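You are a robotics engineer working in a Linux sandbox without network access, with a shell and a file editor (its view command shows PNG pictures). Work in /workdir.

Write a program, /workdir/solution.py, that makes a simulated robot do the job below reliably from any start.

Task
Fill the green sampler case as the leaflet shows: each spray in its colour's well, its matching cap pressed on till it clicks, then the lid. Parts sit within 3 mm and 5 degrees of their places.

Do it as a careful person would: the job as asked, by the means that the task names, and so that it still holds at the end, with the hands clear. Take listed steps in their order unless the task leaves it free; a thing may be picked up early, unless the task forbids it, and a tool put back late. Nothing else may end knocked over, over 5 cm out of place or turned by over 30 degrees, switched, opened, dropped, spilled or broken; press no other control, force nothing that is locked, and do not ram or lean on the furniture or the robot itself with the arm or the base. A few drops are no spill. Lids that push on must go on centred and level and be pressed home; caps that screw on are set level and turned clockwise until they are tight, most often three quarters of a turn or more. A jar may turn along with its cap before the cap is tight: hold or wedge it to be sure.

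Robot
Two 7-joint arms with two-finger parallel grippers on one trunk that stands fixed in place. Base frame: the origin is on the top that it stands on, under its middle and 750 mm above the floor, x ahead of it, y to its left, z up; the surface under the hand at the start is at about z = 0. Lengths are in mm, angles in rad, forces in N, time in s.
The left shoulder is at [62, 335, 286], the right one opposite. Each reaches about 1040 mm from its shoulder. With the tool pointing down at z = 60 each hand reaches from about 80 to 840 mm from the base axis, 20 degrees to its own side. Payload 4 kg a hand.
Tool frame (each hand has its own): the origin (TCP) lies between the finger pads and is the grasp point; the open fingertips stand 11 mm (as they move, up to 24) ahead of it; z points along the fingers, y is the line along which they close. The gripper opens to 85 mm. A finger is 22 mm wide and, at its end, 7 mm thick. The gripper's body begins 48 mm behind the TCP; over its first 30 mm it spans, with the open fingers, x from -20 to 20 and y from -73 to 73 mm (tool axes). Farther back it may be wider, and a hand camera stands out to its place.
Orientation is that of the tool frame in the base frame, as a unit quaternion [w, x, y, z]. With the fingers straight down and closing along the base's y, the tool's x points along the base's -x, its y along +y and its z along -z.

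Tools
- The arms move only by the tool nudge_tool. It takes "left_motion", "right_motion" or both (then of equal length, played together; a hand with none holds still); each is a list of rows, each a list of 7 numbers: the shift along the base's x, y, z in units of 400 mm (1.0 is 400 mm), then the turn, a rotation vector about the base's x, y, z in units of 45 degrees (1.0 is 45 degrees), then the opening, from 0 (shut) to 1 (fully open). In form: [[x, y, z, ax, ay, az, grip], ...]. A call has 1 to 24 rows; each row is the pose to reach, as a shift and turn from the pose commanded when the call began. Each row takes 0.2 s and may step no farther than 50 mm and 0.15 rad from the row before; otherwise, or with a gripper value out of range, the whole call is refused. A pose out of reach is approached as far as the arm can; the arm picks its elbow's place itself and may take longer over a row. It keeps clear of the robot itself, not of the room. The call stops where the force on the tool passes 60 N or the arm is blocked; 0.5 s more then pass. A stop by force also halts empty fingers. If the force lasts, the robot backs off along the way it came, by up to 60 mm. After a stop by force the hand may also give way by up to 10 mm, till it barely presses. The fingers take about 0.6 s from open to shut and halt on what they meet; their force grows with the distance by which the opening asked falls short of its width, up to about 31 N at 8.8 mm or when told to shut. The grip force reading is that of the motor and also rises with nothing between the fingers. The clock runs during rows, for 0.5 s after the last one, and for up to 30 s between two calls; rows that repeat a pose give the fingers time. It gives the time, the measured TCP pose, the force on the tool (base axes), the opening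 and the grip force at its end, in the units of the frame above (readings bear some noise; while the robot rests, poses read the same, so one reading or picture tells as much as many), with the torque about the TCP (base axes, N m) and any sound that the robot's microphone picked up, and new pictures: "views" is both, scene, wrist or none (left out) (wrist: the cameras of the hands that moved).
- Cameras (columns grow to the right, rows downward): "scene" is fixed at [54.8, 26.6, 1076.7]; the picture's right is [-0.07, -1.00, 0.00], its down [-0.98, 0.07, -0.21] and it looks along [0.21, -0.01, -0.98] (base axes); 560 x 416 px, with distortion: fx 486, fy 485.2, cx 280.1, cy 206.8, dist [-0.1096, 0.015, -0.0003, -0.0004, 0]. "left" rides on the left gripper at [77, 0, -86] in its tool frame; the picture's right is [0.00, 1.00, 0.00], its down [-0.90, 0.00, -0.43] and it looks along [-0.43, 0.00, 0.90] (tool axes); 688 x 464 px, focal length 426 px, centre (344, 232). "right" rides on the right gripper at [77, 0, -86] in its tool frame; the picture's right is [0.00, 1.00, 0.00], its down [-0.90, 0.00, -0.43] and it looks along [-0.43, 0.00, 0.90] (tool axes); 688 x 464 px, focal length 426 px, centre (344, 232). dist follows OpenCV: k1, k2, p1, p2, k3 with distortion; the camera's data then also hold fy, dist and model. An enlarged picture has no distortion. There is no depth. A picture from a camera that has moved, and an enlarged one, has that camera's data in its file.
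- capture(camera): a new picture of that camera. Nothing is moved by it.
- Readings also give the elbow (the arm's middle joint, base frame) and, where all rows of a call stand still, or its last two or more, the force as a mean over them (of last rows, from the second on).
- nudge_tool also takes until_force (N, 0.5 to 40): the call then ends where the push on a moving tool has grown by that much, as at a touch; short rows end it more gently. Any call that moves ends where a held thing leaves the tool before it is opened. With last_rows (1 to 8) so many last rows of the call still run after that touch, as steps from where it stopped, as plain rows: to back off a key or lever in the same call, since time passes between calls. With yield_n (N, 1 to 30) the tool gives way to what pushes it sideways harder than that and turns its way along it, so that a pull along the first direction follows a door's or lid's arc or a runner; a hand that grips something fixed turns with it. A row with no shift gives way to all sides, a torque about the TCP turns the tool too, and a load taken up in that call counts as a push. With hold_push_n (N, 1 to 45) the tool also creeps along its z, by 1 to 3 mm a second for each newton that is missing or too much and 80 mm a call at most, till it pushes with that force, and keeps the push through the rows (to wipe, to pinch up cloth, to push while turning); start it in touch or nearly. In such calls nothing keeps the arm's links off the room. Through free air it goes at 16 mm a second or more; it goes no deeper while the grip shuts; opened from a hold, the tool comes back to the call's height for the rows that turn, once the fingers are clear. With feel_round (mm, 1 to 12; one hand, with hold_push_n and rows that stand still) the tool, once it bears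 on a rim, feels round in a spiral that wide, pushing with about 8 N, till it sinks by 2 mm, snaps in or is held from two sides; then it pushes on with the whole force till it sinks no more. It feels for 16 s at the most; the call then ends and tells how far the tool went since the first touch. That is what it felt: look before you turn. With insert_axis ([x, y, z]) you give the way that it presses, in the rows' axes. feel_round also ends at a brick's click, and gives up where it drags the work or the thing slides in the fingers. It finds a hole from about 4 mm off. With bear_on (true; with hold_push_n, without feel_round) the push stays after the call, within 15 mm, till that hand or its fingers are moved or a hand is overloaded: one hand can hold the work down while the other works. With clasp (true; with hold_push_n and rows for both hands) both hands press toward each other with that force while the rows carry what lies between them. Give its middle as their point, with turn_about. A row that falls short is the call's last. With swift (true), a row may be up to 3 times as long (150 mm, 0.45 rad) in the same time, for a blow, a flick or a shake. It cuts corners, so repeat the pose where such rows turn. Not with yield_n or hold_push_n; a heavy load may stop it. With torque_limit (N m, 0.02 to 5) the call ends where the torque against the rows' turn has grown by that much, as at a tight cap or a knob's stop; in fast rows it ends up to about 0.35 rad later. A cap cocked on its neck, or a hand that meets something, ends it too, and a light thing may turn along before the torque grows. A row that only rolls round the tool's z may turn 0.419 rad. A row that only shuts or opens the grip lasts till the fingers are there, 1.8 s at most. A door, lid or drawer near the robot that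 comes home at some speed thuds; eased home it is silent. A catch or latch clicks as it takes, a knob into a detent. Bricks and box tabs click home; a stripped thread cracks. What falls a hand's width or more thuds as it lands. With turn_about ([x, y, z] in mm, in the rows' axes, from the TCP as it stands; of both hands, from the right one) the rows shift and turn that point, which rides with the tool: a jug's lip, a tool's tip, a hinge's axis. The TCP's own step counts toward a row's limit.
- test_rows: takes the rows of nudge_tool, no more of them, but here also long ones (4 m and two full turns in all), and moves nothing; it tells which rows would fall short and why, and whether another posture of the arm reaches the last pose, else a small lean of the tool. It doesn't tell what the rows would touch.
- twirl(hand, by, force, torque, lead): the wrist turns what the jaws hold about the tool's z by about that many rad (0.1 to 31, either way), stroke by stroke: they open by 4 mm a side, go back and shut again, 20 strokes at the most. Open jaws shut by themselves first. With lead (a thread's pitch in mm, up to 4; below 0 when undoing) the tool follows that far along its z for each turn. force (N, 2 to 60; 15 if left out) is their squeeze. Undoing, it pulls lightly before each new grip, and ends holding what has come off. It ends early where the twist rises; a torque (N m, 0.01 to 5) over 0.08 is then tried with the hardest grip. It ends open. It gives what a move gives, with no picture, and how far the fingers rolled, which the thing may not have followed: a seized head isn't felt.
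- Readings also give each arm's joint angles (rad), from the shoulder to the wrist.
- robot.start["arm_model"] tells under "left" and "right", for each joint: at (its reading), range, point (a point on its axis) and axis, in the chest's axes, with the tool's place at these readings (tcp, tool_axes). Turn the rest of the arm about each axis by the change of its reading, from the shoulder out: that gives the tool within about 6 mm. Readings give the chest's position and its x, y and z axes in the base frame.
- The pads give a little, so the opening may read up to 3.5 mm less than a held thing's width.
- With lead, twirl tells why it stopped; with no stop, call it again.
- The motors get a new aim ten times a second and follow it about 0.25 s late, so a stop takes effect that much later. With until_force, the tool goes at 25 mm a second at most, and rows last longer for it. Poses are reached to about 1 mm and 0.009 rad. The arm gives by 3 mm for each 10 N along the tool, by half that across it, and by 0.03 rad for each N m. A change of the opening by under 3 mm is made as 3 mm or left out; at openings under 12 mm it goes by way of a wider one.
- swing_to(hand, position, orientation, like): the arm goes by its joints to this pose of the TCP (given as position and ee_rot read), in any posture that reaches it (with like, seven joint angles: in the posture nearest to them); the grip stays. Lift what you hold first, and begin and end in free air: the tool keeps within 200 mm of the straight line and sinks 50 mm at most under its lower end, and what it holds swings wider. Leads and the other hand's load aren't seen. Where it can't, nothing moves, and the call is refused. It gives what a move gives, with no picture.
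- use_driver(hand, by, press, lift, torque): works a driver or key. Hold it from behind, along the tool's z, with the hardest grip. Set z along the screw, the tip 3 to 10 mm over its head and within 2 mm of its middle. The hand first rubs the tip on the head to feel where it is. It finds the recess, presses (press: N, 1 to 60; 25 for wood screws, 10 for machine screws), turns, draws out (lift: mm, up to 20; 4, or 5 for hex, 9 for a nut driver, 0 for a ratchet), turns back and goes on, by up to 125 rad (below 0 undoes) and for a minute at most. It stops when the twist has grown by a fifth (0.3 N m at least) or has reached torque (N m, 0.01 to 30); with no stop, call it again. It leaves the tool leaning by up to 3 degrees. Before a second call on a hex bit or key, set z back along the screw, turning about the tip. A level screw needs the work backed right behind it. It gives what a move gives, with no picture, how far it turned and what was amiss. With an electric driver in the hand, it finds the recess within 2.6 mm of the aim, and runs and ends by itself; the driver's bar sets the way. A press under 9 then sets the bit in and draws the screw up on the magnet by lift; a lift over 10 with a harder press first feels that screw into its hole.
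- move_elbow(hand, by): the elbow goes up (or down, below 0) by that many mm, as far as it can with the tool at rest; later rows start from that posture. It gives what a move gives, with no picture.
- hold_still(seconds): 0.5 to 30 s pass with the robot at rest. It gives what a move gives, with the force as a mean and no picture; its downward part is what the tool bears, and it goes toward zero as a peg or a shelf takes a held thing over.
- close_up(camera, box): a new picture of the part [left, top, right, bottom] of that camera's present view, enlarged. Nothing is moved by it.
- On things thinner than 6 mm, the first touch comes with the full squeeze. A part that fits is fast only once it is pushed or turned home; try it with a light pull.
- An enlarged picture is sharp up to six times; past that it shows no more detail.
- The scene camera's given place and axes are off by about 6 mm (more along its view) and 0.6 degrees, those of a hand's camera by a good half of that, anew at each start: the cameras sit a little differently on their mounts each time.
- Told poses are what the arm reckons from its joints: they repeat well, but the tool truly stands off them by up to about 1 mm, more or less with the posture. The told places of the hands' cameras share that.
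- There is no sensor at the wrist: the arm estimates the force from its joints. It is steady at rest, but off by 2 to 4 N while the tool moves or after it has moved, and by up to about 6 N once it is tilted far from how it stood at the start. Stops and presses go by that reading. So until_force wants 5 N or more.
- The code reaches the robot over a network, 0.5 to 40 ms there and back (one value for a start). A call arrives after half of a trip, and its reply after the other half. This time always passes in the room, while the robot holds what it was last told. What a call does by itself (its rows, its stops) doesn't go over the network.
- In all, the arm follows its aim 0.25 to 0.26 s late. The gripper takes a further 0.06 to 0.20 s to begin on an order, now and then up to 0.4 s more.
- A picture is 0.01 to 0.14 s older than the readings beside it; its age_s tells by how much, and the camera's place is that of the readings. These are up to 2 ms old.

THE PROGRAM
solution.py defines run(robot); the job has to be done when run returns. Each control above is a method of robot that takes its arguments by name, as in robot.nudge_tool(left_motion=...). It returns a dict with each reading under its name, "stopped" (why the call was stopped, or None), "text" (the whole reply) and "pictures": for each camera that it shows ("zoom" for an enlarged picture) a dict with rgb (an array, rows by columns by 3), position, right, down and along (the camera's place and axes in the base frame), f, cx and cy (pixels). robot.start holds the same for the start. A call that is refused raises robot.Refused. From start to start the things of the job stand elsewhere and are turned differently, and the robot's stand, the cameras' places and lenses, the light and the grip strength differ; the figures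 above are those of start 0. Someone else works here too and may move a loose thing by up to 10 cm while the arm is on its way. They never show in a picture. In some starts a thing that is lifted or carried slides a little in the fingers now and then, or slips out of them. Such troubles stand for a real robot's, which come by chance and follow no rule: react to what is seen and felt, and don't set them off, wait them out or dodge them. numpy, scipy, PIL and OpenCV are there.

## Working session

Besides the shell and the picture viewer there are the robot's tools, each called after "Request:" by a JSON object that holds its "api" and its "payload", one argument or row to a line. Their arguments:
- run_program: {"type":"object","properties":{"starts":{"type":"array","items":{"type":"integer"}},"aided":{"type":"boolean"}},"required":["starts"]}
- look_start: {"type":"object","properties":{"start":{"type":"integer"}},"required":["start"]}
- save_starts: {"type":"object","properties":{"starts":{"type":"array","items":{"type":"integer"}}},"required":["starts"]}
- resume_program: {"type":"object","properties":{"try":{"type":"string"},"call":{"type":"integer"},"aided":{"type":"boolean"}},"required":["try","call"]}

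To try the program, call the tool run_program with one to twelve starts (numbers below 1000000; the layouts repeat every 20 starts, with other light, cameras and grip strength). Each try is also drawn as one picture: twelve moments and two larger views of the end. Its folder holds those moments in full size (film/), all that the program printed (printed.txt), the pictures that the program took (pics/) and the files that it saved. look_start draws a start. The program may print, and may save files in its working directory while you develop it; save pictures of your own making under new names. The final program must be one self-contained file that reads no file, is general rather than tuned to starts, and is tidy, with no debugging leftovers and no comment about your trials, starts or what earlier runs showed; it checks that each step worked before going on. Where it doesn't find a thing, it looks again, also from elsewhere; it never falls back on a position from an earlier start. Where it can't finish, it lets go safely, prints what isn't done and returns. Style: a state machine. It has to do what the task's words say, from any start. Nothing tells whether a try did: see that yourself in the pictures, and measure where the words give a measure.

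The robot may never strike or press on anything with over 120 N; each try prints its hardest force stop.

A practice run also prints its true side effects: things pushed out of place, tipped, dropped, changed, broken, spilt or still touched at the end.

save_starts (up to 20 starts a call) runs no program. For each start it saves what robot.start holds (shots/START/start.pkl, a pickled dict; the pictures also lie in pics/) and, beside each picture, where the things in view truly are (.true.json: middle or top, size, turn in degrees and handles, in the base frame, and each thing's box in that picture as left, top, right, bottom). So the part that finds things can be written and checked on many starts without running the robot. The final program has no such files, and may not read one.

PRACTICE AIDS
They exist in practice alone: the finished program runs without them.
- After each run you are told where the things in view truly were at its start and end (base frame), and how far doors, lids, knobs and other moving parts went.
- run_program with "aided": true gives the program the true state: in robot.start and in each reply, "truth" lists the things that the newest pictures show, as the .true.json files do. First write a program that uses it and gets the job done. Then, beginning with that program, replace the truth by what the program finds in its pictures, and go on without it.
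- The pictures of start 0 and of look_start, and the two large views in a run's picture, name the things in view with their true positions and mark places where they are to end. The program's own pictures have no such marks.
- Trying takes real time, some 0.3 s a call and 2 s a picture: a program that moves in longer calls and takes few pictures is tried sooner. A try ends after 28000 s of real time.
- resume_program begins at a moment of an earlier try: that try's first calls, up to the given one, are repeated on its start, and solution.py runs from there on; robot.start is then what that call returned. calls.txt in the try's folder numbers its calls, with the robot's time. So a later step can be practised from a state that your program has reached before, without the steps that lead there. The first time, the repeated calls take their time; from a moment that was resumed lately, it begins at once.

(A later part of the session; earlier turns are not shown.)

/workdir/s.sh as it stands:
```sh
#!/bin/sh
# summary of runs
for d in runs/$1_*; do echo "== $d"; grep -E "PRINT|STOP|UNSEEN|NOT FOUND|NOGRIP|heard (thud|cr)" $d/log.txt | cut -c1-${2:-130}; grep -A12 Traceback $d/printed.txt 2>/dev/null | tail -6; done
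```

```bash
cd /workdir && ./s.sh 039 150
```

```text
== runs/039_start20
417   UNSEEN pink cap 0.04 0.01 [-0.7 -3.4 -0.  -0.   0.  -1.2] err [-57.1 -19.9  -1.3] k057
417 PRINT Trouble: the pink cap is not where it was.
677 PRINT Trouble: the purple cap did not go home.
891 PRINT The sampler case is filled and closed.
== runs/039_start21
890 PRINT The sampler case is filled and closed.
== runs/039_start22
104 STOP stopped in row 5 (left hand): the held thing left the tool; the commanded pose is now the measured one
104 PRINT Trouble: the left arm stopped short (stopped in row 5 (left hand): the held thing left the tool; the commanded pose is now the measured one)
507 STOP stopped in row 7 (right hand): the held thing left the tool; the commanded pose is now the measured one
510   UNSEEN pink cap 0.00 -0.03 [0. 0. 0. 0. 0. 0.] err [23.  47.  -0.5] k069
510 PRINT Trouble: the pink cap is not where it was.
760   UNSEEN blue cap 0.00 -0.03 [-0.4  0.1  0.   0.  -0.  -0.7] err [-56.7  82.3  -1.1] k105
760 PRINT Trouble: the blue cap is not where it was.
1035 PRINT The sampler case is filled and closed.
== runs/039_start24
42   NOT FOUND blue spray 0.64
42   NOT FOUND orange spray 0.62
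461   UNSEEN pink cap 0.34 0.67 [-0.  -0.  -0.1  0.   0.   0. ] err [-0.3 -0.9 -8.6] k060 k061
461 PRINT Trouble: the pink cap is not where it was.
476 PRINT Trouble: the open end of the pink cap is in doubt.
490 PRINT Trouble: the open end of the pink cap is in doubt.
531 PRINT Trouble: the hand met something on its way to the pink cap.
553   UNSEEN pink cap 0.35 0.66 [-0.6  1.   0.  -0.  -0.  -0. ] err [-1.   3.8 -9.5] k075 k076
553 PRINT Trouble: the pink cap is not where it was.
606   UNSEEN pink cap 0.32 0.69 [ 0.4  1.1 -0.  -0.  -0.  -0.1] err [-1.5  1.4 -9.5] k080 k081
606 PRINT Trouble: the pink cap is not where it was.
711   UNSEEN pink cap 0.30 0.60 [ 0. -0.  0. -0. -0. -0.] err [-1.5  0.8 -9.4] k088 k089
711 PRINT Trouble: the pink cap is not where it was.
747 PRINT Trouble: the left arm stopped short (out of reach).
762 PRINT Trouble: the left arm stopped short (out of reach).
775 PRINT Not in place: pink cap, purple cap, blue cap, orange cap, lid.
== runs/039_start25
766   UNSEEN lid 0.38 0.64 [-1.9 -8.6 -4.7  5.6 -3.5  1.2] err [-92.8  -1.6   2.4] k108
766 PRINT Trouble: the lid is not where it was.
795 PRINT Trouble: the lid met something on its way down.
809 PRINT Trouble: the lid met something on its way down.
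820 PRINT Trouble: the lid met something on its way down.
854 PRINT The sampler case is filled and closed.
== runs/039_start28
905 PRINT The sampler case is filled and closed.
== runs/039_start29
792 PRINT The sampler case is filled and closed.
== runs/039_start31
919 PRINT The sampler case is filled and closed.
== runs/039_start34
911 PRINT The sampler case is filled and closed.
== runs/039_start35
878 PRINT The sampler case is filled and closed.
== runs/039_start36
876 PRINT The sampler case is filled and closed.
== runs/039_start37
439   UNSEEN pink cap 0.06 0.03 [ 2.5 -0.6  0.  -0.   0.  -1.3]  k062
439 PRINT Trouble: the pink cap is not where it was.
869 PRINT The sampler case is filled and closed.
```

```bash
cd /workdir; ls; wc -l src/*; ls runs | tail -15
```

```text
L.sh
__pycache__
build.sh
core.py
data.py
dbg.py
ed.py
fake.py
kin0.py
lib0.py
mont.py
my
pics
runs
s.sh
shots
solution.py
src
start0
t_5.py
t_ba.py
t_bore.py
t_box.py
t_cal.py
t_cal2.py
t_caps.py
t_col.py
t_cov.py
t_dims.py
t_dims2.py
t_dims3.py
t_find.py
t_fing.py
t_hand.py
t_held.py
t_insp.py
t_joint.py
t_kin.py
t_leaf.py
t_lid.py
t_ov.py
t_plan.py
t_rings.py
t_room.py
t_sp.py
t_tint.py
t_trav.py
t_vp.py
t_why.py
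tf.sh
x_1.py
x_2.py
x_3.py
x_4.py
x_5.py
x_6.py
x_7.py
x_8.py
x_9.py
x_debug.py
x_meas.py
x_note.py
x_survey.py
  106 src/a_base.py
   98 src/b_parts.py
  255 src/c_fit.py
   54 src/d_see.py
  372 src/d_things.py
  394 src/e_arm.py
   75 src/f_scene.py
  194 src/g_steps.py
  110 src/h_plan.py
  321 src/i_job.py
 1979 total
038_start37
038_start38
038_start39
039_start20
039_start21
039_start22
039_start24
039_start25
039_start28
039_start29
039_start31
039_start34
039_start35
039_start36
039_start37
```

```bash
cd /workdir; cat src/a_base.py src/b_parts.py src/c_fit.py
```

```text
"""Fills the sampler case: insert, five sprays, five caps, lid.

Lengths are in mm. A pose is a 4 x 4 matrix. The hand cameras are calibrated on
their own fingers; every part is measured by fitting its edges to the pictures.
"""
import collections
import contextlib
import copy
import enum
import functools
import itertools

import cv2
import numpy as np
from scipy.spatial.transform import Rotation

# --------------------------------------------------------------------------- geometry

X, Y, Z = np.eye(3)
inv = np.linalg.inv
norm = np.linalg.norm


def unit(v):
    return v / np.maximum(norm(v, axis=-1, keepdims=True), 1e-9)


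def pose(rotation=np.eye(3), position=(0, 0, 0)):
    result = np.eye(4)
    result[:3, :3], result[:3, 3] = rotation, position
    return result


def shift(x=0.0, y=0.0, z=0.0):
    return pose(position=(x, y, z))


def turn(axis, degrees):
    return pose(cv2.Rodrigues(np.radians(degrees) * np.asarray(axis, float))[0])


def twist(six):
    return pose(Rotation.from_rotvec(six[3:]).as_matrix(), six[:3])


def apply(frame, points):
    return np.asarray(points, float) @ frame[:3, :3].T + frame[:3, 3]


def rotvec(rotation):
    return Rotation.from_matrix(rotation).as_rotvec()


def untwist(frame):
    return np.r_[frame[:3, 3], rotvec(frame[:3, :3])]


def nudged(frame, six):
    """A frame shifted along and turned about its parent's axes, the turn being about its own origin."""
    return pose(Rotation.from_rotvec(six[3:]).as_matrix() @ frame[:3, :3], frame[:3, 3] + six[:3])


def difference(start, end):
    """The nudge that leads from one frame to another."""
    return np.r_[end[:3, 3] - start[:3, 3], rotvec(end[:3, :3] @ start[:3, :3].T)]


def adjoint(frame):
    """Turns a twist given in a frame into the same twist in its parent."""
    rotation = frame[:3, :3]
    return np.block([[rotation, np.cross(frame[:3, 3], rotation.T).T], [np.zeros((3, 3)), rotation]])


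def moved(frame, by):
    return shift(*by) @ frame


def heading(frame):
    """The direction of a frame's x axis about the vertical, in degrees."""
    return np.degrees(np.arctan2(frame[1, 0], frame[0, 0]))


def level(position, yaw):
    return shift(*position) @ turn(Z, yaw)


def along(position, axis, hint=Z):
    """A frame with its z along the axis and its x as near to the hint as can be."""
    z = unit(np.asarray(axis, float))
    if abs(z @ hint) > 0.99:
        hint = X if abs(z[0]) < 0.7 else Y
    y = unit(np.cross(z, hint))
    return pose(np.c_[np.cross(y, z), y, z], position)


def angle(a, b):
    return np.degrees(np.arccos(np.clip(unit(a) @ unit(b), -1, 1)))


def spins(step=15):
    return [turn(Z, yaw) for yaw in range(0, 360, step)]


def grid(*ranges):
    return np.array(list(itertools.product(*ranges)), float)


# --------------------------------------------------------------------------- the hand and solids

NOMINAL_MOUNT = shift(77.0, 0.0, -85.6) @ turn(Y, -25.48) @ turn(Z, 90)
DOWN = turn(Y, 180)
OPEN = 85.0

COLOURS = ("yellow", "pink", "purple", "blue", "orange")


def fingertip(gap):
    """How far the fingertips stand ahead of the TCP."""
    return 11.4 + 54.0 * (np.sqrt(1 - ((gap / 2 - 5.1) / 57.15) ** 2) - 0.755)


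def hand_hulls(gap):
    """Corner points of the convex pieces of both fingers, in the tool frame."""
    tip, y = fingertip(gap), gap / 2
    pad = [(x, y + t, z) for t in (0, 7) for x, z in
           ((11, tip - 38), (11, tip - 3), (10, tip - 1), (8, tip), (-8, tip), (-10, tip - 1), (-11, tip - 3), (-11, tip - 38))]
    back = [(x, y + t, tip + z) for x in (-7.5, 7.5) for t, z in ((7, -5), (11, -5), (14, -12), (15, -42), (0, -42))]
    links = [(x, b, c) for x in (-16, 16) for b, c in
             ((y + 1, tip - 42), (y + 27, tip - 42), (66 + gap / 11, -70), (66 + gap / 11, -92), (6, -92))]
    return [np.array(piece, float) * (1, s, 1) for piece in (pad, back, links) for s in (1, -1)]


def hand_balls(gap):
    """The hand as balls (x, y, z, radius) in the tool frame; fine ones at the fingertips."""
    tip, y = fingertip(gap), gap / 2
    rim = [(x, tip - 1) for x in (-7, -3.5, 0, 3.5, 7)] + [(x, tip - z) for x in (-10, 10) for z in (1, 4, 7, 11, 15, 20, 25, 31, 37)]
    balls = [(x, y + t, z, 1.0) for x, z in rim for t in (1, 3.5, 6)]
    balls += [(x, y + 4, tip - z, 4.0) for x in (-4, 4) for z in (6, 14, 22, 30)]
    balls += [(x, y + 10, tip - z, 4.0) for x in (-4, 4) for z in (10, 16, 22, 28, 34)]
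    for s in np.linspace(0, 1, 5):
        balls += [(x, (y + 18) * (1 - s) + (57 + gap / 11) * s, (tip - 49) * (1 - s) - 78 * s, 9.0) for x in (-7, 7)]
        balls += [(x, (y + 8) * (1 - s) + 14 * s, (tip - 46) * (1 - s) - 78 * s, 8.0) for x in (-12, 12)]
    balls += [(0, 14, -68, 20), (0, 28, -90, 22), (-42, 8, -101, 16), (-42, 8, -116, 16), (86, 6, -104, 19),
              (55, 0, -120, 10), (66, 28, -158, 21), (66, 0, -158, 21)]
    balls = np.array(balls, float)
    wrist = [(0, 0, -z, 41) for z in (122, 150, 180, 210, 240)] + [(0, 0, -z, 52) for z in (275, 310)]
    return np.vstack([balls, balls * (1, -1, 1, 1), wrist])


class Solid:
    """A box or a cylinder about the middle of a frame, for keeping clear of."""

    def __init__(self, frame, size, round_=False):
        self.frame, self.half, self.round = frame, np.asarray(size, float) / 2, round_

    def distance(self, points):
        x, y, z = (np.abs(points @ axis - self.frame[:3, 3] @ axis) for axis in self.frame[:3, :3].T)
        over = [np.sqrt(x * x + y * y) - self.half[0]] if self.round else [x - self.half[0], y - self.half[1]]
        over.append(z - self.half[2])
        return np.sqrt(sum(np.maximum(a, 0) ** 2 for a in over)) + np.minimum(functools.reduce(np.maximum, over), 0)

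    def blocks(self, points, eye):
        """Which of the points it hides from the eye."""
        start, end = apply(inv(self.frame), points), apply(inv(self.frame), eye)
        crossings = np.array([(s * self.half - start) / (end - start + 1e-9) for s in (-1, 1)])
        enters, leaves = crossings.min(0).max(-1), crossings.max(0).min(-1)
        return (enters < leaves) & (leaves > 0) & (enters < 1)

    def corners(self):
        if self.round:
            ring = np.linspace(0, 2 * np.pi, 24, endpoint=False)
            local = np.array([(np.cos(a), np.sin(a), z) for a in ring for z in (-1, 1)])
        else:
            local = grid((-1, 1), (-1, 1), (-1, 1))
        return apply(self.frame, local * self.half)

    def balls(self):
        radius = min(self.half.min(), 8.0)
        spans = [np.linspace(radius - h, h - radius, 1 + int(np.ceil(2 * (h - radius) / 12))) for h in self.half]
        points = apply(self.frame, grid(*spans))
        return np.c_[points, np.full(len(points), radius)]


def clearance(balls, frames, solids):
    """For each frame, the least distance of the balls, given in that frame, from the solids."""
    frames = np.reshape(frames, (-1, 4, 4))
    least = np.full(len(frames), 60.0)
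    for group in filter(len, (balls[balls[:, 3] <= 5], balls[balls[:, 3] > 5])):
        points = group[:, :3] @ frames[:, :3, :3].transpose(0, 2, 1) + frames[:, None, :3, 3]
        centres, spread = points.mean(1), (norm(group[:, :3] - group[:, :3].mean(0), axis=1) + group[:, 3]).max()
        for solid in solids:
            near = solid.distance(centres) - spread < least
            if near.any():
                least[near] = np.minimum(least[near], (solid.distance(points[near]) - group[:, 3]).min(1))
    return least


TABLE = Solid(shift(0, 0, -100), (4000, 4000, 200))
FIXTURES = [Solid(shift(830, 0, 500), (200, 4000, 2000)),       # the wall behind the table
            Solid(shift(0, 0, 550), (90, 90, 1100), True),      # the trunk
            Solid(shift(0, 0, 115), (200, 70, 60)),
            Solid(shift(60, 330, 170), (98, 98, 340), True),    # the bases of the arms
            Solid(shift(60, -330, 170), (98, 98, 340), True)]


# --------------------------------------------------------------------------- pictures and edge fitting

# What marks an edge or a probe: one of the five colours (0 to 4), or one of these.
GREEN, GOLD, WOOD, LIGHT, ANY = range(5, 10)
HUES = ((54, 12, 0.5), (340, 22, 0.24), (272, 24, 0.28), (224, 18, 0.38), (18, 11, 0.55))  # middle, reach, saturation


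def ramp(value, low, high):
    return np.clip((value - low) / (high - low), 0, 1)


def tints(rgb):
    """For each pixel, how much it has of each mark from the first colour to LIGHT."""
    hue, saturation, value = np.moveaxis(cv2.cvtColor(np.float32(rgb / 255), cv2.COLOR_RGB2HSV), -1, 0)

    def within(middle, reach, least):
        off = np.abs((hue - middle + 180) % 360 - 180)
        return ramp(off, reach + 2, reach - 2) * ramp(saturation, least - 0.07, least + 0.07) * ramp(value, 0.04, 0.1)

    red, green, blue = np.moveaxis(rgb, -1, 0)
    greenness = (green - np.maximum(red, 0.9 * blue)) / (green + red + 20)
    return np.stack([within(*colour) for colour in HUES] + [
        ramp(greenness + 0.08 * ramp(value, 0.3, 0.0), 0.01, 0.05) * ramp(value, 0.6, 0.45), within(37, 8, 0.55),
        ramp((red - blue) / (red + 20), 0.1, 0.45), value], -1)


def told_camera(picture):
    u, _, vt = np.linalg.svd(np.c_[picture["right"], picture["down"], picture["along"]])
    return pose(u @ vt, picture["position"])


class View:
    """A picture with its calibrated camera and the pixels that the hand hides."""

    def __init__(self, picture, told_mount, mount):
        self.tool = told_camera(picture) @ inv(told_mount)
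        self.remount(mount)
        self.rgb = np.asarray(picture["rgb"], np.float32)
        self.size = np.array(self.rgb.shape[1::-1])
        self.f = picture["f"]
        self.centre = np.array([picture["cx"], picture["cy"]]) - 0.5
        self.hidden, self.blockers = np.zeros(self.rgb.shape[:2], np.uint8), []
        self.tints = tints(cv2.GaussianBlur(self.rgb, (0, 0), 0.8))

    def remount(self, mount):
        self.mount, self.camera = mount, self.tool @ mount

    @property
    def eye(self):
        return self.camera[:3, 3]

    def from_tool(self):
        """The same picture, seen in the frame of the tool."""
        view = copy.copy(self)
        view.camera = self.mount
        view.blockers = [Solid(inv(self.tool) @ solid.frame, 2 * solid.half, solid.round) for solid in self.blockers]
        return view

    def local(self, points):
        return (np.asarray(points, float) - self.eye) @ self.camera[:3, :3]

    def project(self, points):
        local = self.local(points)
        return self.f * local[..., :2] / np.maximum(local[..., 2:], 5.0) + self.centre

    def ray(self, pixels):
        flat = (np.asarray(pixels, float) - self.centre) / self.f
        return unit(np.concatenate([flat, np.ones_like(flat[..., :1])], -1) @ self.camera[:3, :3].T)

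    def at_height(self, pixels, z):
        ray = self.ray(pixels)
        return self.eye + ray * (z - self.eye[2]) / np.minimum(ray[..., 2:], -0.02)

    def pixel_size(self, point):
        return max(self.local(point)[2], 5.0) / self.f

    def shows(self, pixels, border=2):
        inside = np.all((pixels >= border) & (pixels <= self.size - 1 - border), -1)
        index = np.clip(np.round(pixels), 0, self.size - 1).astype(int)
        return inside & (self.hidden[index[..., 1], index[..., 0]] == 0)

    def reaches(self, points):
        """Which of the points no solid hides."""
        return ~np.any([np.zeros(points.shape[:-1], bool)] + [solid.blocks(points, self.eye) for solid in self.blockers], 0)

    def read(self, image, pixels):
        index = np.clip(np.round(pixels), 0, self.size - 1).astype(int)
        return image[index[..., 1], index[..., 0]]

    def outline(self, points):
        """The pixels that the hull of these points covers."""
        mask = np.zeros_like(self.hidden)
        pixels = np.clip(self.project(points), -2e4, 2e4).astype(np.float32)
        cv2.fillConvexPoly(mask, np.round(cv2.convexHull(pixels)).astype(np.int32), 1)
        return mask

    def steep(self, degrees=42):
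        """The same picture without the parts that look across the table, where things hide each other."""
        view = copy.copy(self)
        pixels = np.stack(np.meshgrid(*map(np.arange, self.size)), -1)
        view.hidden = self.hidden | (self.ray(pixels)[..., 2] > -np.cos(np.radians(degrees)))
        return view

    def without(self, solids):
        """The same picture with all that these solids cover hidden as well."""
        view = copy.copy(self)
        for solid in solids:
            view.hidden = view.hidden | self.outline(solid.corners())
        return view

    def among(self, solids):
        """The same picture with solids that hide what lies behind them."""
        view = copy.copy(self)
        view.blockers = self.blockers + list(solids)
        return view


def segment(start, end, side, mark, spacing=2.0):
    """Samples of a straight edge: point, tangent, a way to the edge's marked side, mark."""
    start, end = np.asarray(start, float), np.asarray(end, float)
    count = max(2, int(norm(end - start) / spacing))
    points = start + (np.arange(count)[:, None] + 0.5) / count * (end - start)
    return np.c_[points, np.tile(np.r_[unit(end - start), side, mark], (count, 1))]


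def rectangle(middle, half_x, half_y, outward, mark, trim=1.5, spacing=2.0):
    middle = np.asarray(middle, float)
    sides = [(X, half_x, Y, half_y), (Y, half_y, X, half_x)]
    return np.vstack([segment(middle + s * a * u - (b - trim) * v, middle + s * a * u + (b - trim) * v,
                              outward * s * u, mark, spacing) for u, a, v, b in sides for s in (1, -1)])


def profiles(view, pixels, normals, offsets):
    """The colours across each edge, averaged a little along it."""
    tangents = normals[:, ::-1] * (1, -1)
    line = pixels[:, None] + offsets[None, :, None] * normals[:, None]
    return np.mean([cv2.remap(view.rgb, (line + s * tangents[:, None]).astype(np.float32), None,
                              cv2.INTER_LINEAR, borderMode=cv2.BORDER_REPLICATE) for s in (-1.5, 0, 1.5)], 0)


def find_edges(view, pixels, normals, marks, reach):
    """For each sample, how far along its normal the edge lies, and how strong it is."""
    step, pad = 0.5, 6
    count = int(np.ceil(reach / step)) + 1
    offsets = step * np.arange(-count - pad, count + pad + 1)
    rgb = cv2.GaussianBlur(profiles(view, pixels, normals, offsets), (7, 1), 1.2)

    def rise(values, over):
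        return values[:, pad + over:len(offsets) - pad + over] - values[:, pad - over:-pad - over]

    grey = rgb.mean(2)
    tinted = np.take_along_axis(tints(rgb), np.minimum(marks, LIGHT)[:, None, None], 2)[..., 0]
    score = norm(rise(rgb, 2), axis=2) / 1.7
    score = np.where(marks[:, None] < LIGHT, score * ramp(rise(tinted, pad), 0.1, 0.5), score)
    score = np.where(marks[:, None] == LIGHT, rise(grey, 2), score) / (grey.mean(1, keepdims=True) + 25)
    offsets = offsets[pad:-pad]
    left, middle, right = score[:, :-2], score[:, 1:-1], score[:, 2:]
    peaks = middle * ((middle >= left) & (middle > right))
    best = np.argmax(peaks * np.exp(-0.7 * (offsets[1:-1] / reach) ** 2), 1)
    rows = np.arange(len(best))
    a, b, c = left[rows, best], middle[rows, best], right[rows, best]
    fine = np.clip(0.5 * (a - c) / np.minimum(a - 2 * b + c, -1e-6), -0.5, 0.5)
    return offsets[1:-1][best] + step * fine, peaks[rows, best]


def match(shape, frame, view, reach):
    """Offsets (mm) from the shape's edges to those in the picture, and how a nudge of it changes them."""
    edges = shape(apply(inv(frame), view.eye))
    points = apply(frame, edges[:, :3])
    pixels = view.project(points)
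    tangents = view.project(apply(frame, edges[:, :3] + 0.1 * edges[:, 3:6])) - pixels
    normals = unit(tangents[:, ::-1] * (1, -1))
    side = view.project(apply(frame, edges[:, :3] + 0.1 * edges[:, 6:9])) - pixels
    normals *= np.where((normals * side).sum(1) < 0, -1, 1)[:, None]
    local = view.local(points)
    scale = np.maximum(local[:, 2], 5.0) / view.f
    seen = view.shows(pixels + 2 * normals) & view.shows(pixels - 2 * normals) & (local[:, 2] > 20)
    seen &= (norm(tangents, axis=1) * scale > 0.02) & view.reaches(points)
    if not seen.any():
        return np.zeros((0, 9))
    edges, pixels, normals, local, scale = (a[seen] for a in (edges, pixels, normals, local, scale))
    offset, strength = find_edges(view, pixels, normals, edges[:, 9].astype(int), max(reach / np.median(scale), 2.0))
    push = np.c_[normals, -(normals * local[:, :2]).sum(1) / local[:, 2]] @ view.camera[:3, :3].T
    weight = np.clip((strength - 0.02) / 0.06, 0, 1)
    return np.c_[push, np.cross(edges[:, :3] @ frame[:3, :3].T, push), offset * scale, weight, scale]


def settle(jacobian, data, reach, spread, away):
    """The robust least-squares step for matched edges, and the share of them that it explains."""
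    offset, weight, scale = data[:, 6:9].T
    stiffness = np.diag(1 / np.asarray(spread) ** 2)
    noise = np.maximum(reach / 6, 0.4 * scale)
    step = np.zeros(len(spread))
    for widen in (4, 2, 1.5, 1, 1):
        rest = (offset - jacobian @ step) / (widen * noise)
        weighted = jacobian.T * weight / (1 + rest ** 2) ** 2 / noise ** 2 * min(1.0, 60 / len(data))
        step = np.linalg.solve(weighted @ jacobian + stiffness, weighted @ offset - stiffness @ away)
    close = np.abs(offset - jacobian @ step) < np.maximum(0.3, 1.2 * scale)
    return step, float(np.mean(close & (weight > 0.3)))


def fit(shape, frame, views, slack, reaches):
    """Moves a shape onto its edges in the views.

    slack says how far it may be off (mm along and degrees about the views' axes), reaches how
    far the edges are sought in each round. Returns the pose, the share of the visible
    edge that was found, and the number of samples that were visible.
    """
    start, share, count = frame, 0.0, 0
    for reach in reaches:
        data = np.vstack([match(shape, frame, view, reach) for view in views])
        if len(data) < 8:
            return frame, 0.0, len(data)
        step, share = settle(data[:, :6], data, reach, np.r_[slack[:3], np.radians(slack[3:])], difference(start, frame))
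        frame, count = nudged(frame, step), len(data)
    return frame, share, count


def probe(probes, frames, views):
    """For each frame, how well probes (point, normal, mark, weight) agree with the views.

    It is the share of the positive probes that show their mark, less that of the negative ones.
    """
    marks, weights = probes[:, 6].astype(int), probes[:, 7]
    turned = frames[:, :3, :3].transpose(0, 2, 1)
    points, normals = probes[:, :3] @ turned + frames[:, None, :3, 3], probes[:, 3:6] @ turned
    found, seen = np.zeros((2,) + points.shape[:2])
    for view in views:
        pixels = view.project(points)
        facing = (normals * unit(view.eye - points)).sum(-1) >= 0.3 * norm(probes[:, 3:6], axis=1)
        shown = view.shows(pixels) & facing & view.reaches(points)
        index = np.clip(np.round(pixels), 0, view.size - 1).astype(int)
        found += shown * view.tints[index[..., 1], index[..., 0], marks]
        seen += shown
    plus, minus = np.maximum(weights, 0), np.maximum(-weights, 0)
    doubt = 0.1 * plus.sum()
    return found @ plus / (seen @ plus + doubt) - (found @ minus + doubt / 2) / (seen @ minus + doubt)


def peaks(frames, scores, apart, count):
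    """The best frames that lie apart from each other."""
    chosen = []
    while len(chosen) < count and len(scores) and scores.max() > 0:
        best = frames[np.argmax(scores)]
        chosen.append(best)
        scores = np.where(norm(frames[:, :3, 3] - best[:3, 3], axis=1) < apart, 0, scores)
    return chosen


def arranged(places, attitudes):
    """All frames with one of the places and one of the attitudes."""
    frames = np.tile(np.array(attitudes), (len(places), 1, 1, 1))
    frames[..., :3, 3] += np.reshape(places, (-1, 1, 3))
    return frames.reshape(-1, 4, 4)
```

```bash
cd /workdir; cat src/d_see.py src/d_things.py
```

```text
# --------------------------------------------------------------------------- the cameras on their fingers


def finger_edges(_eye):
    """The edges of the two open pads, in the tool frame."""
    return np.vstack([edge for s in (1, -1) for edge in (
        segment((-10.4, s * 42.6, -12), (-10.4, s * 42.6, 6), -X, LIGHT, 1),
        segment((-7, s * 42.6, 11.7), (7, s * 42.6, 11.7), Z, LIGHT, 1),
        segment((10.45, s * 43.2, 9.8), (10.45, s * 49, 9.8), Z, ANY, 0.7),
        segment((11.45, s * 44.15, -25), (11.45, s * 44.15, 6), s * Y, LIGHT, 1),
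        segment((11.45, s * 49.24, -25), (11.45, s * 49.24, -2), -s * Y, LIGHT, 1),
        segment((11.45, s * 44.8, -25.65), (11.45, s * 49, -25.65), Z, ANY, 0.5))])


def camera_mount(views):
    """Where a camera truly sits on its hand, from pictures with open fingers; None if unsure."""
    views = [view.from_tool() for view in views]
    for view in views:
        view.hidden = np.zeros_like(view.hidden)
    grey = cv2.GaussianBlur(np.mean([np.log(view.rgb.mean(2) + 20) for view in views], 0), (0, 0), 2.0)
    edges = finger_edges(None)
    edges = edges[edges[:, 9] == LIGHT][::3]
    view, best = views[0], np.zeros(3)
    for spread, step in ((np.array([9, 9, 24]), 1.5), (np.array([2, 2, 3]), 0.5)):
        shifts = best + grid(*(np.arange(-s, s + 0.1, step) for s in spread))
        tried = edges[:, :3] + (shifts @ view.mount[:3, :3].T)[:, None]
        bright, dark = (view.read(grey, view.project(tried + s * edges[:, 6:9])) for s in (1.2, -1.2))
        best = shifts[np.argmax(np.clip(bright - dark, -0.3, 0.3).mean(1))]
    seen, share, _ = fit(finger_edges, shift(*(view.mount[:3, :3] @ best)), views, (9, 9, 9, 0.5, 0.5, 0.5),
                         (1.5, 1, 0.6, 0.6))
    return inv(seen) @ view.mount if share > 0.7 else None



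def sharpen_mount(views, board):
    """A better camera place, from the fingers and the board's rim together."""
    first, frame = views[0].mount, board.frame
    bare = [view.from_tool() for view in views]
    spread = np.r_[3, 3, 3, np.radians((0.5, 0.5, 0.5)), 5, 5, 0.5, np.radians((0.03, 0.03, 1))]
    for reach in (4, 3, 2, 1.5, 1, 1):
        data, jacobian = [], []
        for view, close in zip(views, bare):
            close.camera, close.hidden = view.mount, np.zeros_like(view.hidden)
            fingers, wood = match(finger_edges, np.eye(4), close, 0.6), match(board.edges, frame, view, reach)
            data += [fingers, wood]
            jacobian += [np.c_[-fingers[:, :6], np.zeros((len(fingers), 6))],
                         np.c_[-wood[:, :6] @ adjoint(moved(view.tool, -frame[:3, 3])), wood[:, :6]]]
        away = np.r_[untwist(views[0].mount @ inv(first)), difference(board.frame, frame)]
        step, _ = settle(np.vstack(jacobian), np.vstack(data), reach, spread, away)
        mount, frame = twist(step[:6]) @ views[0].mount, nudged(frame, step[6:])
        for view in views:
            view.remount(mount)
    return views[0].mount


# --------------------------------------------------------------------------- the things of the job


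def probes_at(points, mark, weight, normals=(0, 0, 0)):
    points = np.reshape(points, (-1, 3))
    return np.c_[points, np.broadcast_to(normals, points.shape), np.tile((mark, weight), (len(points), 1))]


def circle(count):
    turns = np.arange(count) * 2 * np.pi / count
    return np.c_[np.cos(turns), np.sin(turns), np.zeros(count)]


def cone(distance, slant, count=4):
    """Offsets of one length all round the vertical, at a slant from it."""
    return list(distance * (np.cos(np.radians(slant)) * Z + np.sin(np.radians(slant)) * circle(count)))


def box_outline(size, eye):
    """The edges of a box that stand against the background."""
    half, edges = size / 2, []
    for i, j, k in ((0, 1, 2), (1, 2, 0), (2, 0, 1)):
        for a, b in grid((-1, 1), (-1, 1)):
            if (a * eye[j] > half[j]) != (b * eye[k] > half[k]):
                middle, run = half * (a * np.eye(3)[j] + b * np.eye(3)[k]), (half[i] - 1.5) * np.eye(3)[i]
                edges.append(segment(middle - run, middle + run, -unit(middle), GREEN, 3.0))
    return np.vstack(edges)


def flanks(radius, low, high, eye, mark):
    """The two lines along which a cylinder about z stands against the background."""
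    bearing, spread = np.arctan2(eye[1], eye[0]), np.arccos(min(1.0, radius / max(norm(eye[:2]), 1e-6)))
    outs = [np.array([np.cos(a), np.sin(a), 0]) for a in (bearing - spread, bearing + spread)]
    edges = np.vstack([segment(radius * out + low * Z, radius * out + high * Z, -out, mark, 0.8) for out in outs])
    return edges if spread > 0.9 else edges[:0]


def arc(radius, z, eye, side, mark, *faces):
    """The part of a circle about z where each face (radial, axial, least cosine) turns to the eye."""
    outs = circle(int(7 * radius))
    points = radius * outs + z * Z
    sight, keep = unit(eye - points), np.ones(len(outs), bool)
    for radial, axial, least in faces:
        keep &= (unit(radial * outs + axial * Z) * sight).sum(1) > least
    return np.c_[points, np.cross(Z, outs), side[0] * outs + side[1] * Z, np.full(len(outs), mark)][keep]


def rim(radius, z, eye, mark, face, other):
    """The part of the corner between two faces of a round thing that stands against the background."""
    side = -unit(np.add(face, other))
    return np.vstack([arc(radius, z, eye, side, mark, (*a, 0.0), (-b[0], -b[1], 0.0))
                      for a, b in ((face, other), (other, face))])


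class Thing:
    """Something on the table: its looks, its bulk and where it was last seen.

    The frame is at its middle. Coarse probes find it; its edges then give the exact pose.
    """

    name, size, round = "", np.zeros(3), False
    mark, step, yaws = GREEN, 8.0, range(0, 180, 9)
    slack, reaches, restarts, enough = (6, 6, 1, 1, 1, 4), (8, 5, 3, 2, 1), (), 0.9
    held_reaches, held_share = (4, 2.5, 1.5, 1, 0.6, 0.4), 0.65
    oriented = True  # whether it is known which end is which

    def __init__(self):
        self.frame, self.seen = shift(330, 0, 0), False

    @property
    def place(self):
        return self.frame[:3, 3]

    def solid(self, frame=None):
        return Solid(self.frame if frame is None else frame, self.size, self.round)

    def solids(self):
        return [self.solid()]

    def width(self, hold):
        """Its size between the fingers when the tool has this pose in its frame."""
        return self.size[np.argmax(np.abs(hold[:3, 1]))]

    def lies(self):
        return abs(self.frame[2, 2]) < 0.7

    def aspects(self):
        """Its frames that differ only by symmetry; the x of a round thing that lies points up."""
        if not self.round:
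            return [self.frame]
        return [along(self.place, self.frame[:3, 2])] if self.lies() else [self.frame @ spin for spin in spins()]

    def attitudes(self):
        """The ways in which it can be set down on a floor at z = 0."""
        ways = [shift(z=self.size[2] / 2)] + [shift(z=self.size[0] / 2) @ turn(Y, -90)] * self.round
        return [spin @ way for way in ways for spin in spins(30)]

    def held_edges(self, eye, _gap):
        return self.edges(eye)

    def shows_in(self, _view, _frame):
        """Whether the view has its colour at that pose; edges that are marked by a colour need no such proof."""
        return True

    def in_hand(self, grip, view, gap):
        """Its pose between the pads, where it may have slid or swivelled; None if it is not seen."""
        slides = grid(np.arange(-12, 13, 3), (0,), np.arange(-12, 13, 3), (0,), (0, -0.12, 0.12, -0.25, 0.25), (0,))
        sizes = norm(slides * (1, 1, 1, 1, 25, 1), axis=1)
        centred, best = moved(grip, -grip[1, 3] * Y), (None, 0.0)
        order = np.argsort(sizes)
        for tried, i in enumerate([order[0], *order]):
            frame, share, seen = fit(lambda eye: self.held_edges(eye, gap), nudged(centred, slides[i]), [view],
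                                     (4, 0.3, 4, 0.4, 6, 0.6), self.held_reaches if tried else self.held_reaches[-2:] * 2)
            if share > self.held_share and seen > 25 and share - sizes[i] / 100 > best[1] and self.shows_in(view, frame):
                best = frame, share - sizes[i] / 100
            if best[1] > max(0.95 - tried / 100, 0.75):
                break
        return best[0]

    def spots(self, views, z):
        """The places at a height that show this thing's mark in some view."""
        found = [view.at_height(np.argwhere((view.tints[..., self.mark] > 0.5) & (view.hidden == 0))[::2, ::-1], z)
                 for view in views]
        cells = np.unique(np.round(np.vstack(found)[:, :2] / self.step), axis=0) * self.step
        cells = cells[np.all((cells > (30, -430)) & (cells < (730, 620)), 1)]
        return np.c_[cells, np.zeros(len(cells))]

    def resting(self, views, board, attitudes, height):
        """Frames in these attitudes, that high over the table and over the board, where the views suggest."""
        for floor, margin in ((0, -3), (Board.TOP, 3)):
            spots = self.spots(views, floor + height)
            yield arranged(spots[board.floor(spots, margin) == floor] + (floor + height) * Z, attitudes)

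    def guesses(self, views, board):
        """Families of frames to try, each with the merit that one of them has to reach."""
        upright = self.resting(views, board, [turn(Z, yaw) for yaw in self.yaws], self.size[2] / 2)
        return [(frames, self.enough) for frames in upright]

    def refine(self, frame, views, slack=None):
        """The pose near this one that suits the views best, the share of its edges that show, and its merit."""
        slack = slack or self.slack
        first = fit(self.edges, frame, views, slack, self.reaches)
        again = [fit(self.edges, moved(start, apply(turn(Z, heading(start)), (*by, 0))), views, slack, self.reaches[2:])
                 for start in (frame, first[0]) for by in self.restarts if first[1] < 0.95]
        frame, share, seen = max([first] + again, key=lambda result: result[1])
        return frame, share * (seen >= 25), (share + probe(self.probes, frame[None], views)[0]) * (seen >= 25)

    def find(self, views, board):
        """The pose that suits the views best and how well it does; or None and 0."""
        nudges = grid(*[np.linspace(-self.step, self.step, 5)] * 2, (0,))
        best = None, 0.0
        for frames, enough in self.guesses(views, board):
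            scores = [probe(self.probes, frames[i:i + 2000], views) for i in range(0, len(frames), 2000)]
            for guess in peaks(frames, np.concatenate([[]] + scores), self.size.min(), 2):
                near = arranged(nudges + guess[:3, 3], [turn(Z, a * self.yaws.step) @ pose(guess[:3, :3])
                                                        for a in np.linspace(-0.6, 0.6, 5)])
                frame, _, merit = self.refine(near[np.argmax(probe(self.probes, near, views))], views)
                if merit > max(best[1], enough):
                    best = frame, merit
        return best


class Board(Thing):
    """The grey board with its wooden rim; x runs from its left end to its right."""

    TOP = 9.0
    name, size, yaws = "board", np.array([680.0, 265.0, TOP]), range(-102, -77, 2)
    slack = (6, 6, 0.3, 0.05, 0.05, 1)
    probes = np.vstack([probes_at(rectangle(4.5 * Z, 336 - inset, 128.5 - inset, 1, ANY, 12, 40)[:, :3], WOOD, weight)
                        for inset, weight in ((0, 1), (10, -0.5))])

    def guesses(self, views, board):
        places = grid(np.arange(220, 400, 6), np.arange(-70, 140, 7), (4.5,))
        return [(arranged(places, [turn(Z, yaw) for yaw in self.yaws]), 0.8)]

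    def edges(self, _eye):
        return rectangle(4.5 * Z, 332, 124.5, 1, WOOD, spacing=6)

    def rings(self):
        """The middles of the wooden rings that the sprays stand in."""
        return apply(self.frame, grid(-108.2 - 48 * np.arange(5), (-57.4,), (10.5,)))

    def screen(self):
        """What it hides behind it, without the things that lie on it."""
        return self.solid(moved(self.frame, -2 * Z))

    def solids(self):
        return [self.solid()] + [Solid(shift(*ring), (28, 28, 12), True) for ring in self.rings()]

    def floor(self, points, margin=0.0):
        """The height of what lies under these points."""
        local = np.abs(apply(inv(self.frame), points)[..., :2])
        return self.TOP * np.all(local <= self.size[:2] / 2 + margin, -1)


class Leaflet(Thing):
    """The sheet that leans back on its stand; the frame is at the middle of its foot, x to the back."""

    SHEET = turn(Y, 27)
    name, size, yaws, step = "leaflet", np.array([12.0, 420.0, 297.0]), range(-12, 13, 3), 10.0
    slack = (8, 8, 0.3, 0.1, 0.5, 2)
    probes = np.vstack([probes_at(apply(turn(Y, 27), grid((0,), ys, zs)), GREEN, weight) for ys, zs, weight in (
        ((-185, -130, -70), (58, 80), 1), ((-35, 20, 85), (55, 90), 1), ((120, 185), (65, 78), 1),
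        ((-185, -130, -70), (38, 101), -1), ((-205, -53, 101, 206), (60, 80), -1), ((-150, -50, 50, 150), (8, -12), -1))])

    def guesses(self, views, board):
        places = grid(np.arange(400, 600, 6), np.arange(-180, 200, 8), (0,))
        return [(arranged(places, [turn(Z, yaw) for yaw in self.yaws]), 1.0)]

    def edges(self, _eye):
        up = self.SHEET[:3, 2]
        return np.vstack([segment(-208 * Y, 208 * Y, up, LIGHT, 6)] + [
            segment(210 * s * Y, 210 * s * Y + 200 * up, -s * Y, ANY, 6) for s in (1, -1)])

    def solid(self, frame=None):
        return Solid(self.frame @ self.SHEET @ shift(4, 0, 148.5), self.size + (0, 8, 4))

    def solids(self):
        return [self.solid()] + [Solid(self.frame @ shift(x, 0, z / 2), (2 * (195 - x), 428, z))
                                 for x, z in ((115, 75), (135, 150), (160, 240))]


class Case(Thing):
    name, size = "case", np.array([178.0, 50.0, 32.0])
    slack, restarts = (6, 6, 0.4, 0.1, 0.2, 4), ((4, 0), (-4, 0), (0, 3), (0, -3))
    probes = np.vstack([probes_at(grid((-82, -40, 0, 40, 82), (-18, 18), (-14, 16)), GREEN, 1),
                        probes_at(grid((-80, -30, 30, 80), (-33, 33), (-16, 16)), GREEN, -1),
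                        probes_at(grid((-97, 97), (-15, 15), (-16, 16)), GREEN, -1)])

    def edges(self, eye):
        return box_outline(self.size, eye)



class Lid(Thing):
    name, size, enough = "lid", np.array([178.0, 50.0, 70.0]), 1.15
    slack, restarts = (6, 6, 2, 4, 4, 4), ((7.5, 0), (-7.5, 0), (15, 0), (-15, 0), (0, 7), (0, -7))
    probes = np.vstack([probes_at(grid((-70, -35, 0, 35, 70), (-9, 9), (35,)), GREEN, 1),
                        probes_at(grid((-82, -50, 50, 82), (-18, 18), (-33,)), GREEN, 1),
                        probes_at(grid((-80, -30, 30, 80), (-33, 33), (-35, 35)), GREEN, -1),
                        probes_at(grid((-97, 97), (-15, 15), (-35, 35)), GREEN, -1)])

    def top_edges(self, _eye):
        """Both sides of the gold line."""
        return np.vstack([rectangle(35 * Z, 81.35 + 0.7 * s, 18 + 0.7 * s, -s, LIGHT, 2.5) for s in (1, -1)])

    def edges(self, eye):
        return np.vstack([box_outline(self.size, eye), self.top_edges(eye)])

    def held_edges(self, eye, gap):
        """It gets a little narrower in a grip."""
        return self.edges(eye) * np.r_[1, (gap + 0.3) / self.size[1], np.ones(8)]


class Insert(Thing):
    """The foam block; x runs from the yellow well to the orange one."""

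    PITCH, WELL_FLOOR = 32.0, -3.0
    name, size, mark, step, yaws = "insert", np.array([170.8, 42.8, 46.0]), 2, 4.0, range(0, 360, 6)
    slack, reaches, enough = (4, 4, 2, 5, 5, 3), (5, 4, 3, 2, 1, 1), 0.7
    probes = np.vstack([probes_at(grid((32 * (i - 2) - 6, 32 * (i - 2) + 6), (-15, 15), (23,)), i, 1) for i in range(5)])

    def guesses(self, views, board):
        spots = self.spots(views, 54) + 31 * Z
        return [(arranged(spots, [turn(Z, yaw) @ shift(y=15) for yaw in self.yaws]), self.enough)]

    def edges(self, _eye):
        return np.vstack([rectangle((self.PITCH * (i - 2), y, 23), 11.03, 3.72, -1, i, 1.2, 1.5)
                          for i in range(5) for y in (15.13, -15.13)])

    def held_edges(self, eye, gap):
        """The whole block gets narrower in a grip."""
        return self.edges(eye) * np.r_[1, (gap + 0.2) / self.size[1], np.ones(8)]

    def seat(self, mark):
        """The pose of a spray in its well."""
        return self.frame @ shift(self.PITCH * (mark - 2), 0, self.WELL_FLOOR + 35)


class Spray(Thing):
    """z runs from its foot to its head."""

    BANDS = ((-20.0, -3.4), (8.0, 15.0))
    size, round, step, yaws = np.array([16.0, 16.0, 70.0]), True, 3.0, range(0, 360, 10)
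    slack, reaches, restarts = (3, 3, 0.5, 0.5, 0.5, 4), (2, 1.5, 1, 0.6), 2 * circle(4)[:, :2]

    def __init__(self, mark):
        super().__init__()
        self.mark, self.name = mark, f"{COLOURS[mark]} spray"
        outs = circle(10)
        self.probes = np.vstack(
            [probes_at(8 * outs + z * Z, mark, weight, outs) for z, weight in ((-15, 1), (-8, 1), (11.5, 1), (2.3, -1))]
            + [probes_at(5.8 * outs + 22 * Z, GOLD, 0.5, outs), probes_at(35 * Z, mark, -4),
               probes_at(12 * outs - 8 * Z, mark, -0.3)])

    def guesses(self, views, board):
        standing = arranged(self.spots(views, Board.TOP + 25) + (Board.TOP + 35) * Z, [np.eye(4)])
        lying = self.resting(views, board, [turn(Z, yaw) @ turn(Y, 90) @ shift(z=12) for yaw in self.yaws], 8)
        ringed = arranged(board.rings() + 29 * Z, [np.eye(4)])
        return [(ringed, 0.55), (standing, self.enough)] + [(frames, 1.05) for frames in lying]

    def edges(self, eye):
        side = (1, 0, 0.25)
        edges = [flanks(5.85, 18, 25.5, eye, GOLD), flanks(5, 27, 33.5, eye, ANY), rim(5, 34.2, eye, ANY, (1, 0), (1, 1)),
                 rim(4.2, 35, eye, ANY, (1, 1), (0, 1)), arc(5.85, 17, eye, (0, 1), GOLD, side)]
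        for low, high in self.BANDS:
            edges += [flanks(8, low + 0.5, high - 0.5, eye, self.mark), arc(8, low, eye, (0, 1), self.mark, side),
                      arc(8, high, eye, (0, -1), self.mark, side)]
        return np.vstack(edges)

    def solids(self):
        return [Solid(self.frame @ shift(z=-9), (16, 16, 52), True), Solid(self.frame @ shift(z=26), (11.7, 11.7, 18), True)]

    def crown(self):
        """The pose of its cap when that is on."""
        return self.frame @ shift(z=28)


class Cap(Thing):
    """z runs from its open end to its closed one."""

    size, round, step, yaws = np.array([17.0, 17.0, 22.0]), True, 2.5, range(0, 180, 15)
    slack, reaches, restarts, enough = (3, 3, 0.3, 0.3, 0.3, 10), (3, 2, 1, 0.6, 0.6), 2 * circle(4)[:, :2], 0.75
    held_reaches, held_share, oriented = (1.5, 1, 0.6, 0.4, 0.3), 0.78, False

    def __init__(self, mark):
        super().__init__()
        self.mark, self.name = mark, f"{COLOURS[mark]} cap"
        outs = circle(6)
        self.probes = np.vstack([probes_at(r * outs + z * s * Z, mark, weight) for s in (1, -1)
                                 for r, z, weight in ((6.5, 9, 1), (11.5, 7, -1), (5, 14, -1))])

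    def guesses(self, views, board):
        lying = self.resting(views, board, [turn(Z, yaw) @ turn(Y, 90) for yaw in self.yaws], 8.5)
        return [(frames, self.enough) for frames in (*lying, *self.resting(views, board, [np.eye(4)], 11))]

    def outline(self, eye, mark):
        return np.vstack([flanks(8.5, -10.5, 9.5, eye, mark), rim(8.5, -11, eye, mark, (0, -1), (1, 0)),
                          rim(8.5, 10, eye, mark, (1, 0), (1, 1)), rim(7.5, 11, eye, mark, (1, 1), (0, 1))])

    def edges(self, eye):
        """Its glossy side may mirror the table, so plain edges count as well as coloured ones."""
        return np.vstack([self.outline(eye, self.mark), self.outline(eye, ANY)])

    def held_edges(self, eye, gap):
        """The pads shade its colour and mostly hide its flanks; its rim and chamfer still show."""
        if gap > self.size[0] + 1.5 or abs(unit(eye)[2]) > 0.85:
            return self.outline(eye, ANY)
        side = (1, 0, 0.25)
        return np.vstack([arc(radius, z, eye, (0, 1), ANY, side, *faces)
                          for radius, z, *faces in ((8.5, -11), (8.5, 10), (7.5, 11, (1, 1, 0.2)))])

    def shows_in(self, view, frame):
        covered = view.outline(self.solid(frame).corners()) > view.hidden
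        return view.tints[covered, self.mark].sum() > 0.08 * covered.sum()

    def bore_contrast(self, view, frame):
        """How much the view differs inside and outside of the bore's edge."""
        rgb = cv2.GaussianBlur(view.rgb, (0, 0), 1.5)
        inside, outside = (view.read(rgb, view.project(apply(frame, radius * circle(96) - 11 * Z))).reshape(12, 8, 3).mean(1)
                           for radius in (5.3, 6.9))
        return np.median(norm(inside - outside, axis=1) / (norm(inside + outside, axis=1) / 2 + 15))

    def orient(self, view):
        """Turns its frame the right way round, by whether the end that the view shows has a bore."""
        facing = self.frame if self.frame[:3, 2] @ (view.eye - self.place) < 0 else self.frame @ turn(X, 180)
        facing, away = (fit(self.edges, frame, [view], self.slack, (1, 0.6, 0.4))[0] for frame in (facing, facing @ turn(X, 180)))
        contrast = self.bore_contrast(view, facing)
        self.frame = facing if contrast > 0.12 else away
        self.oriented = angle(facing[:3, 2], self.place - view.eye) < 75 and not 0.09 < contrast < 0.15
```

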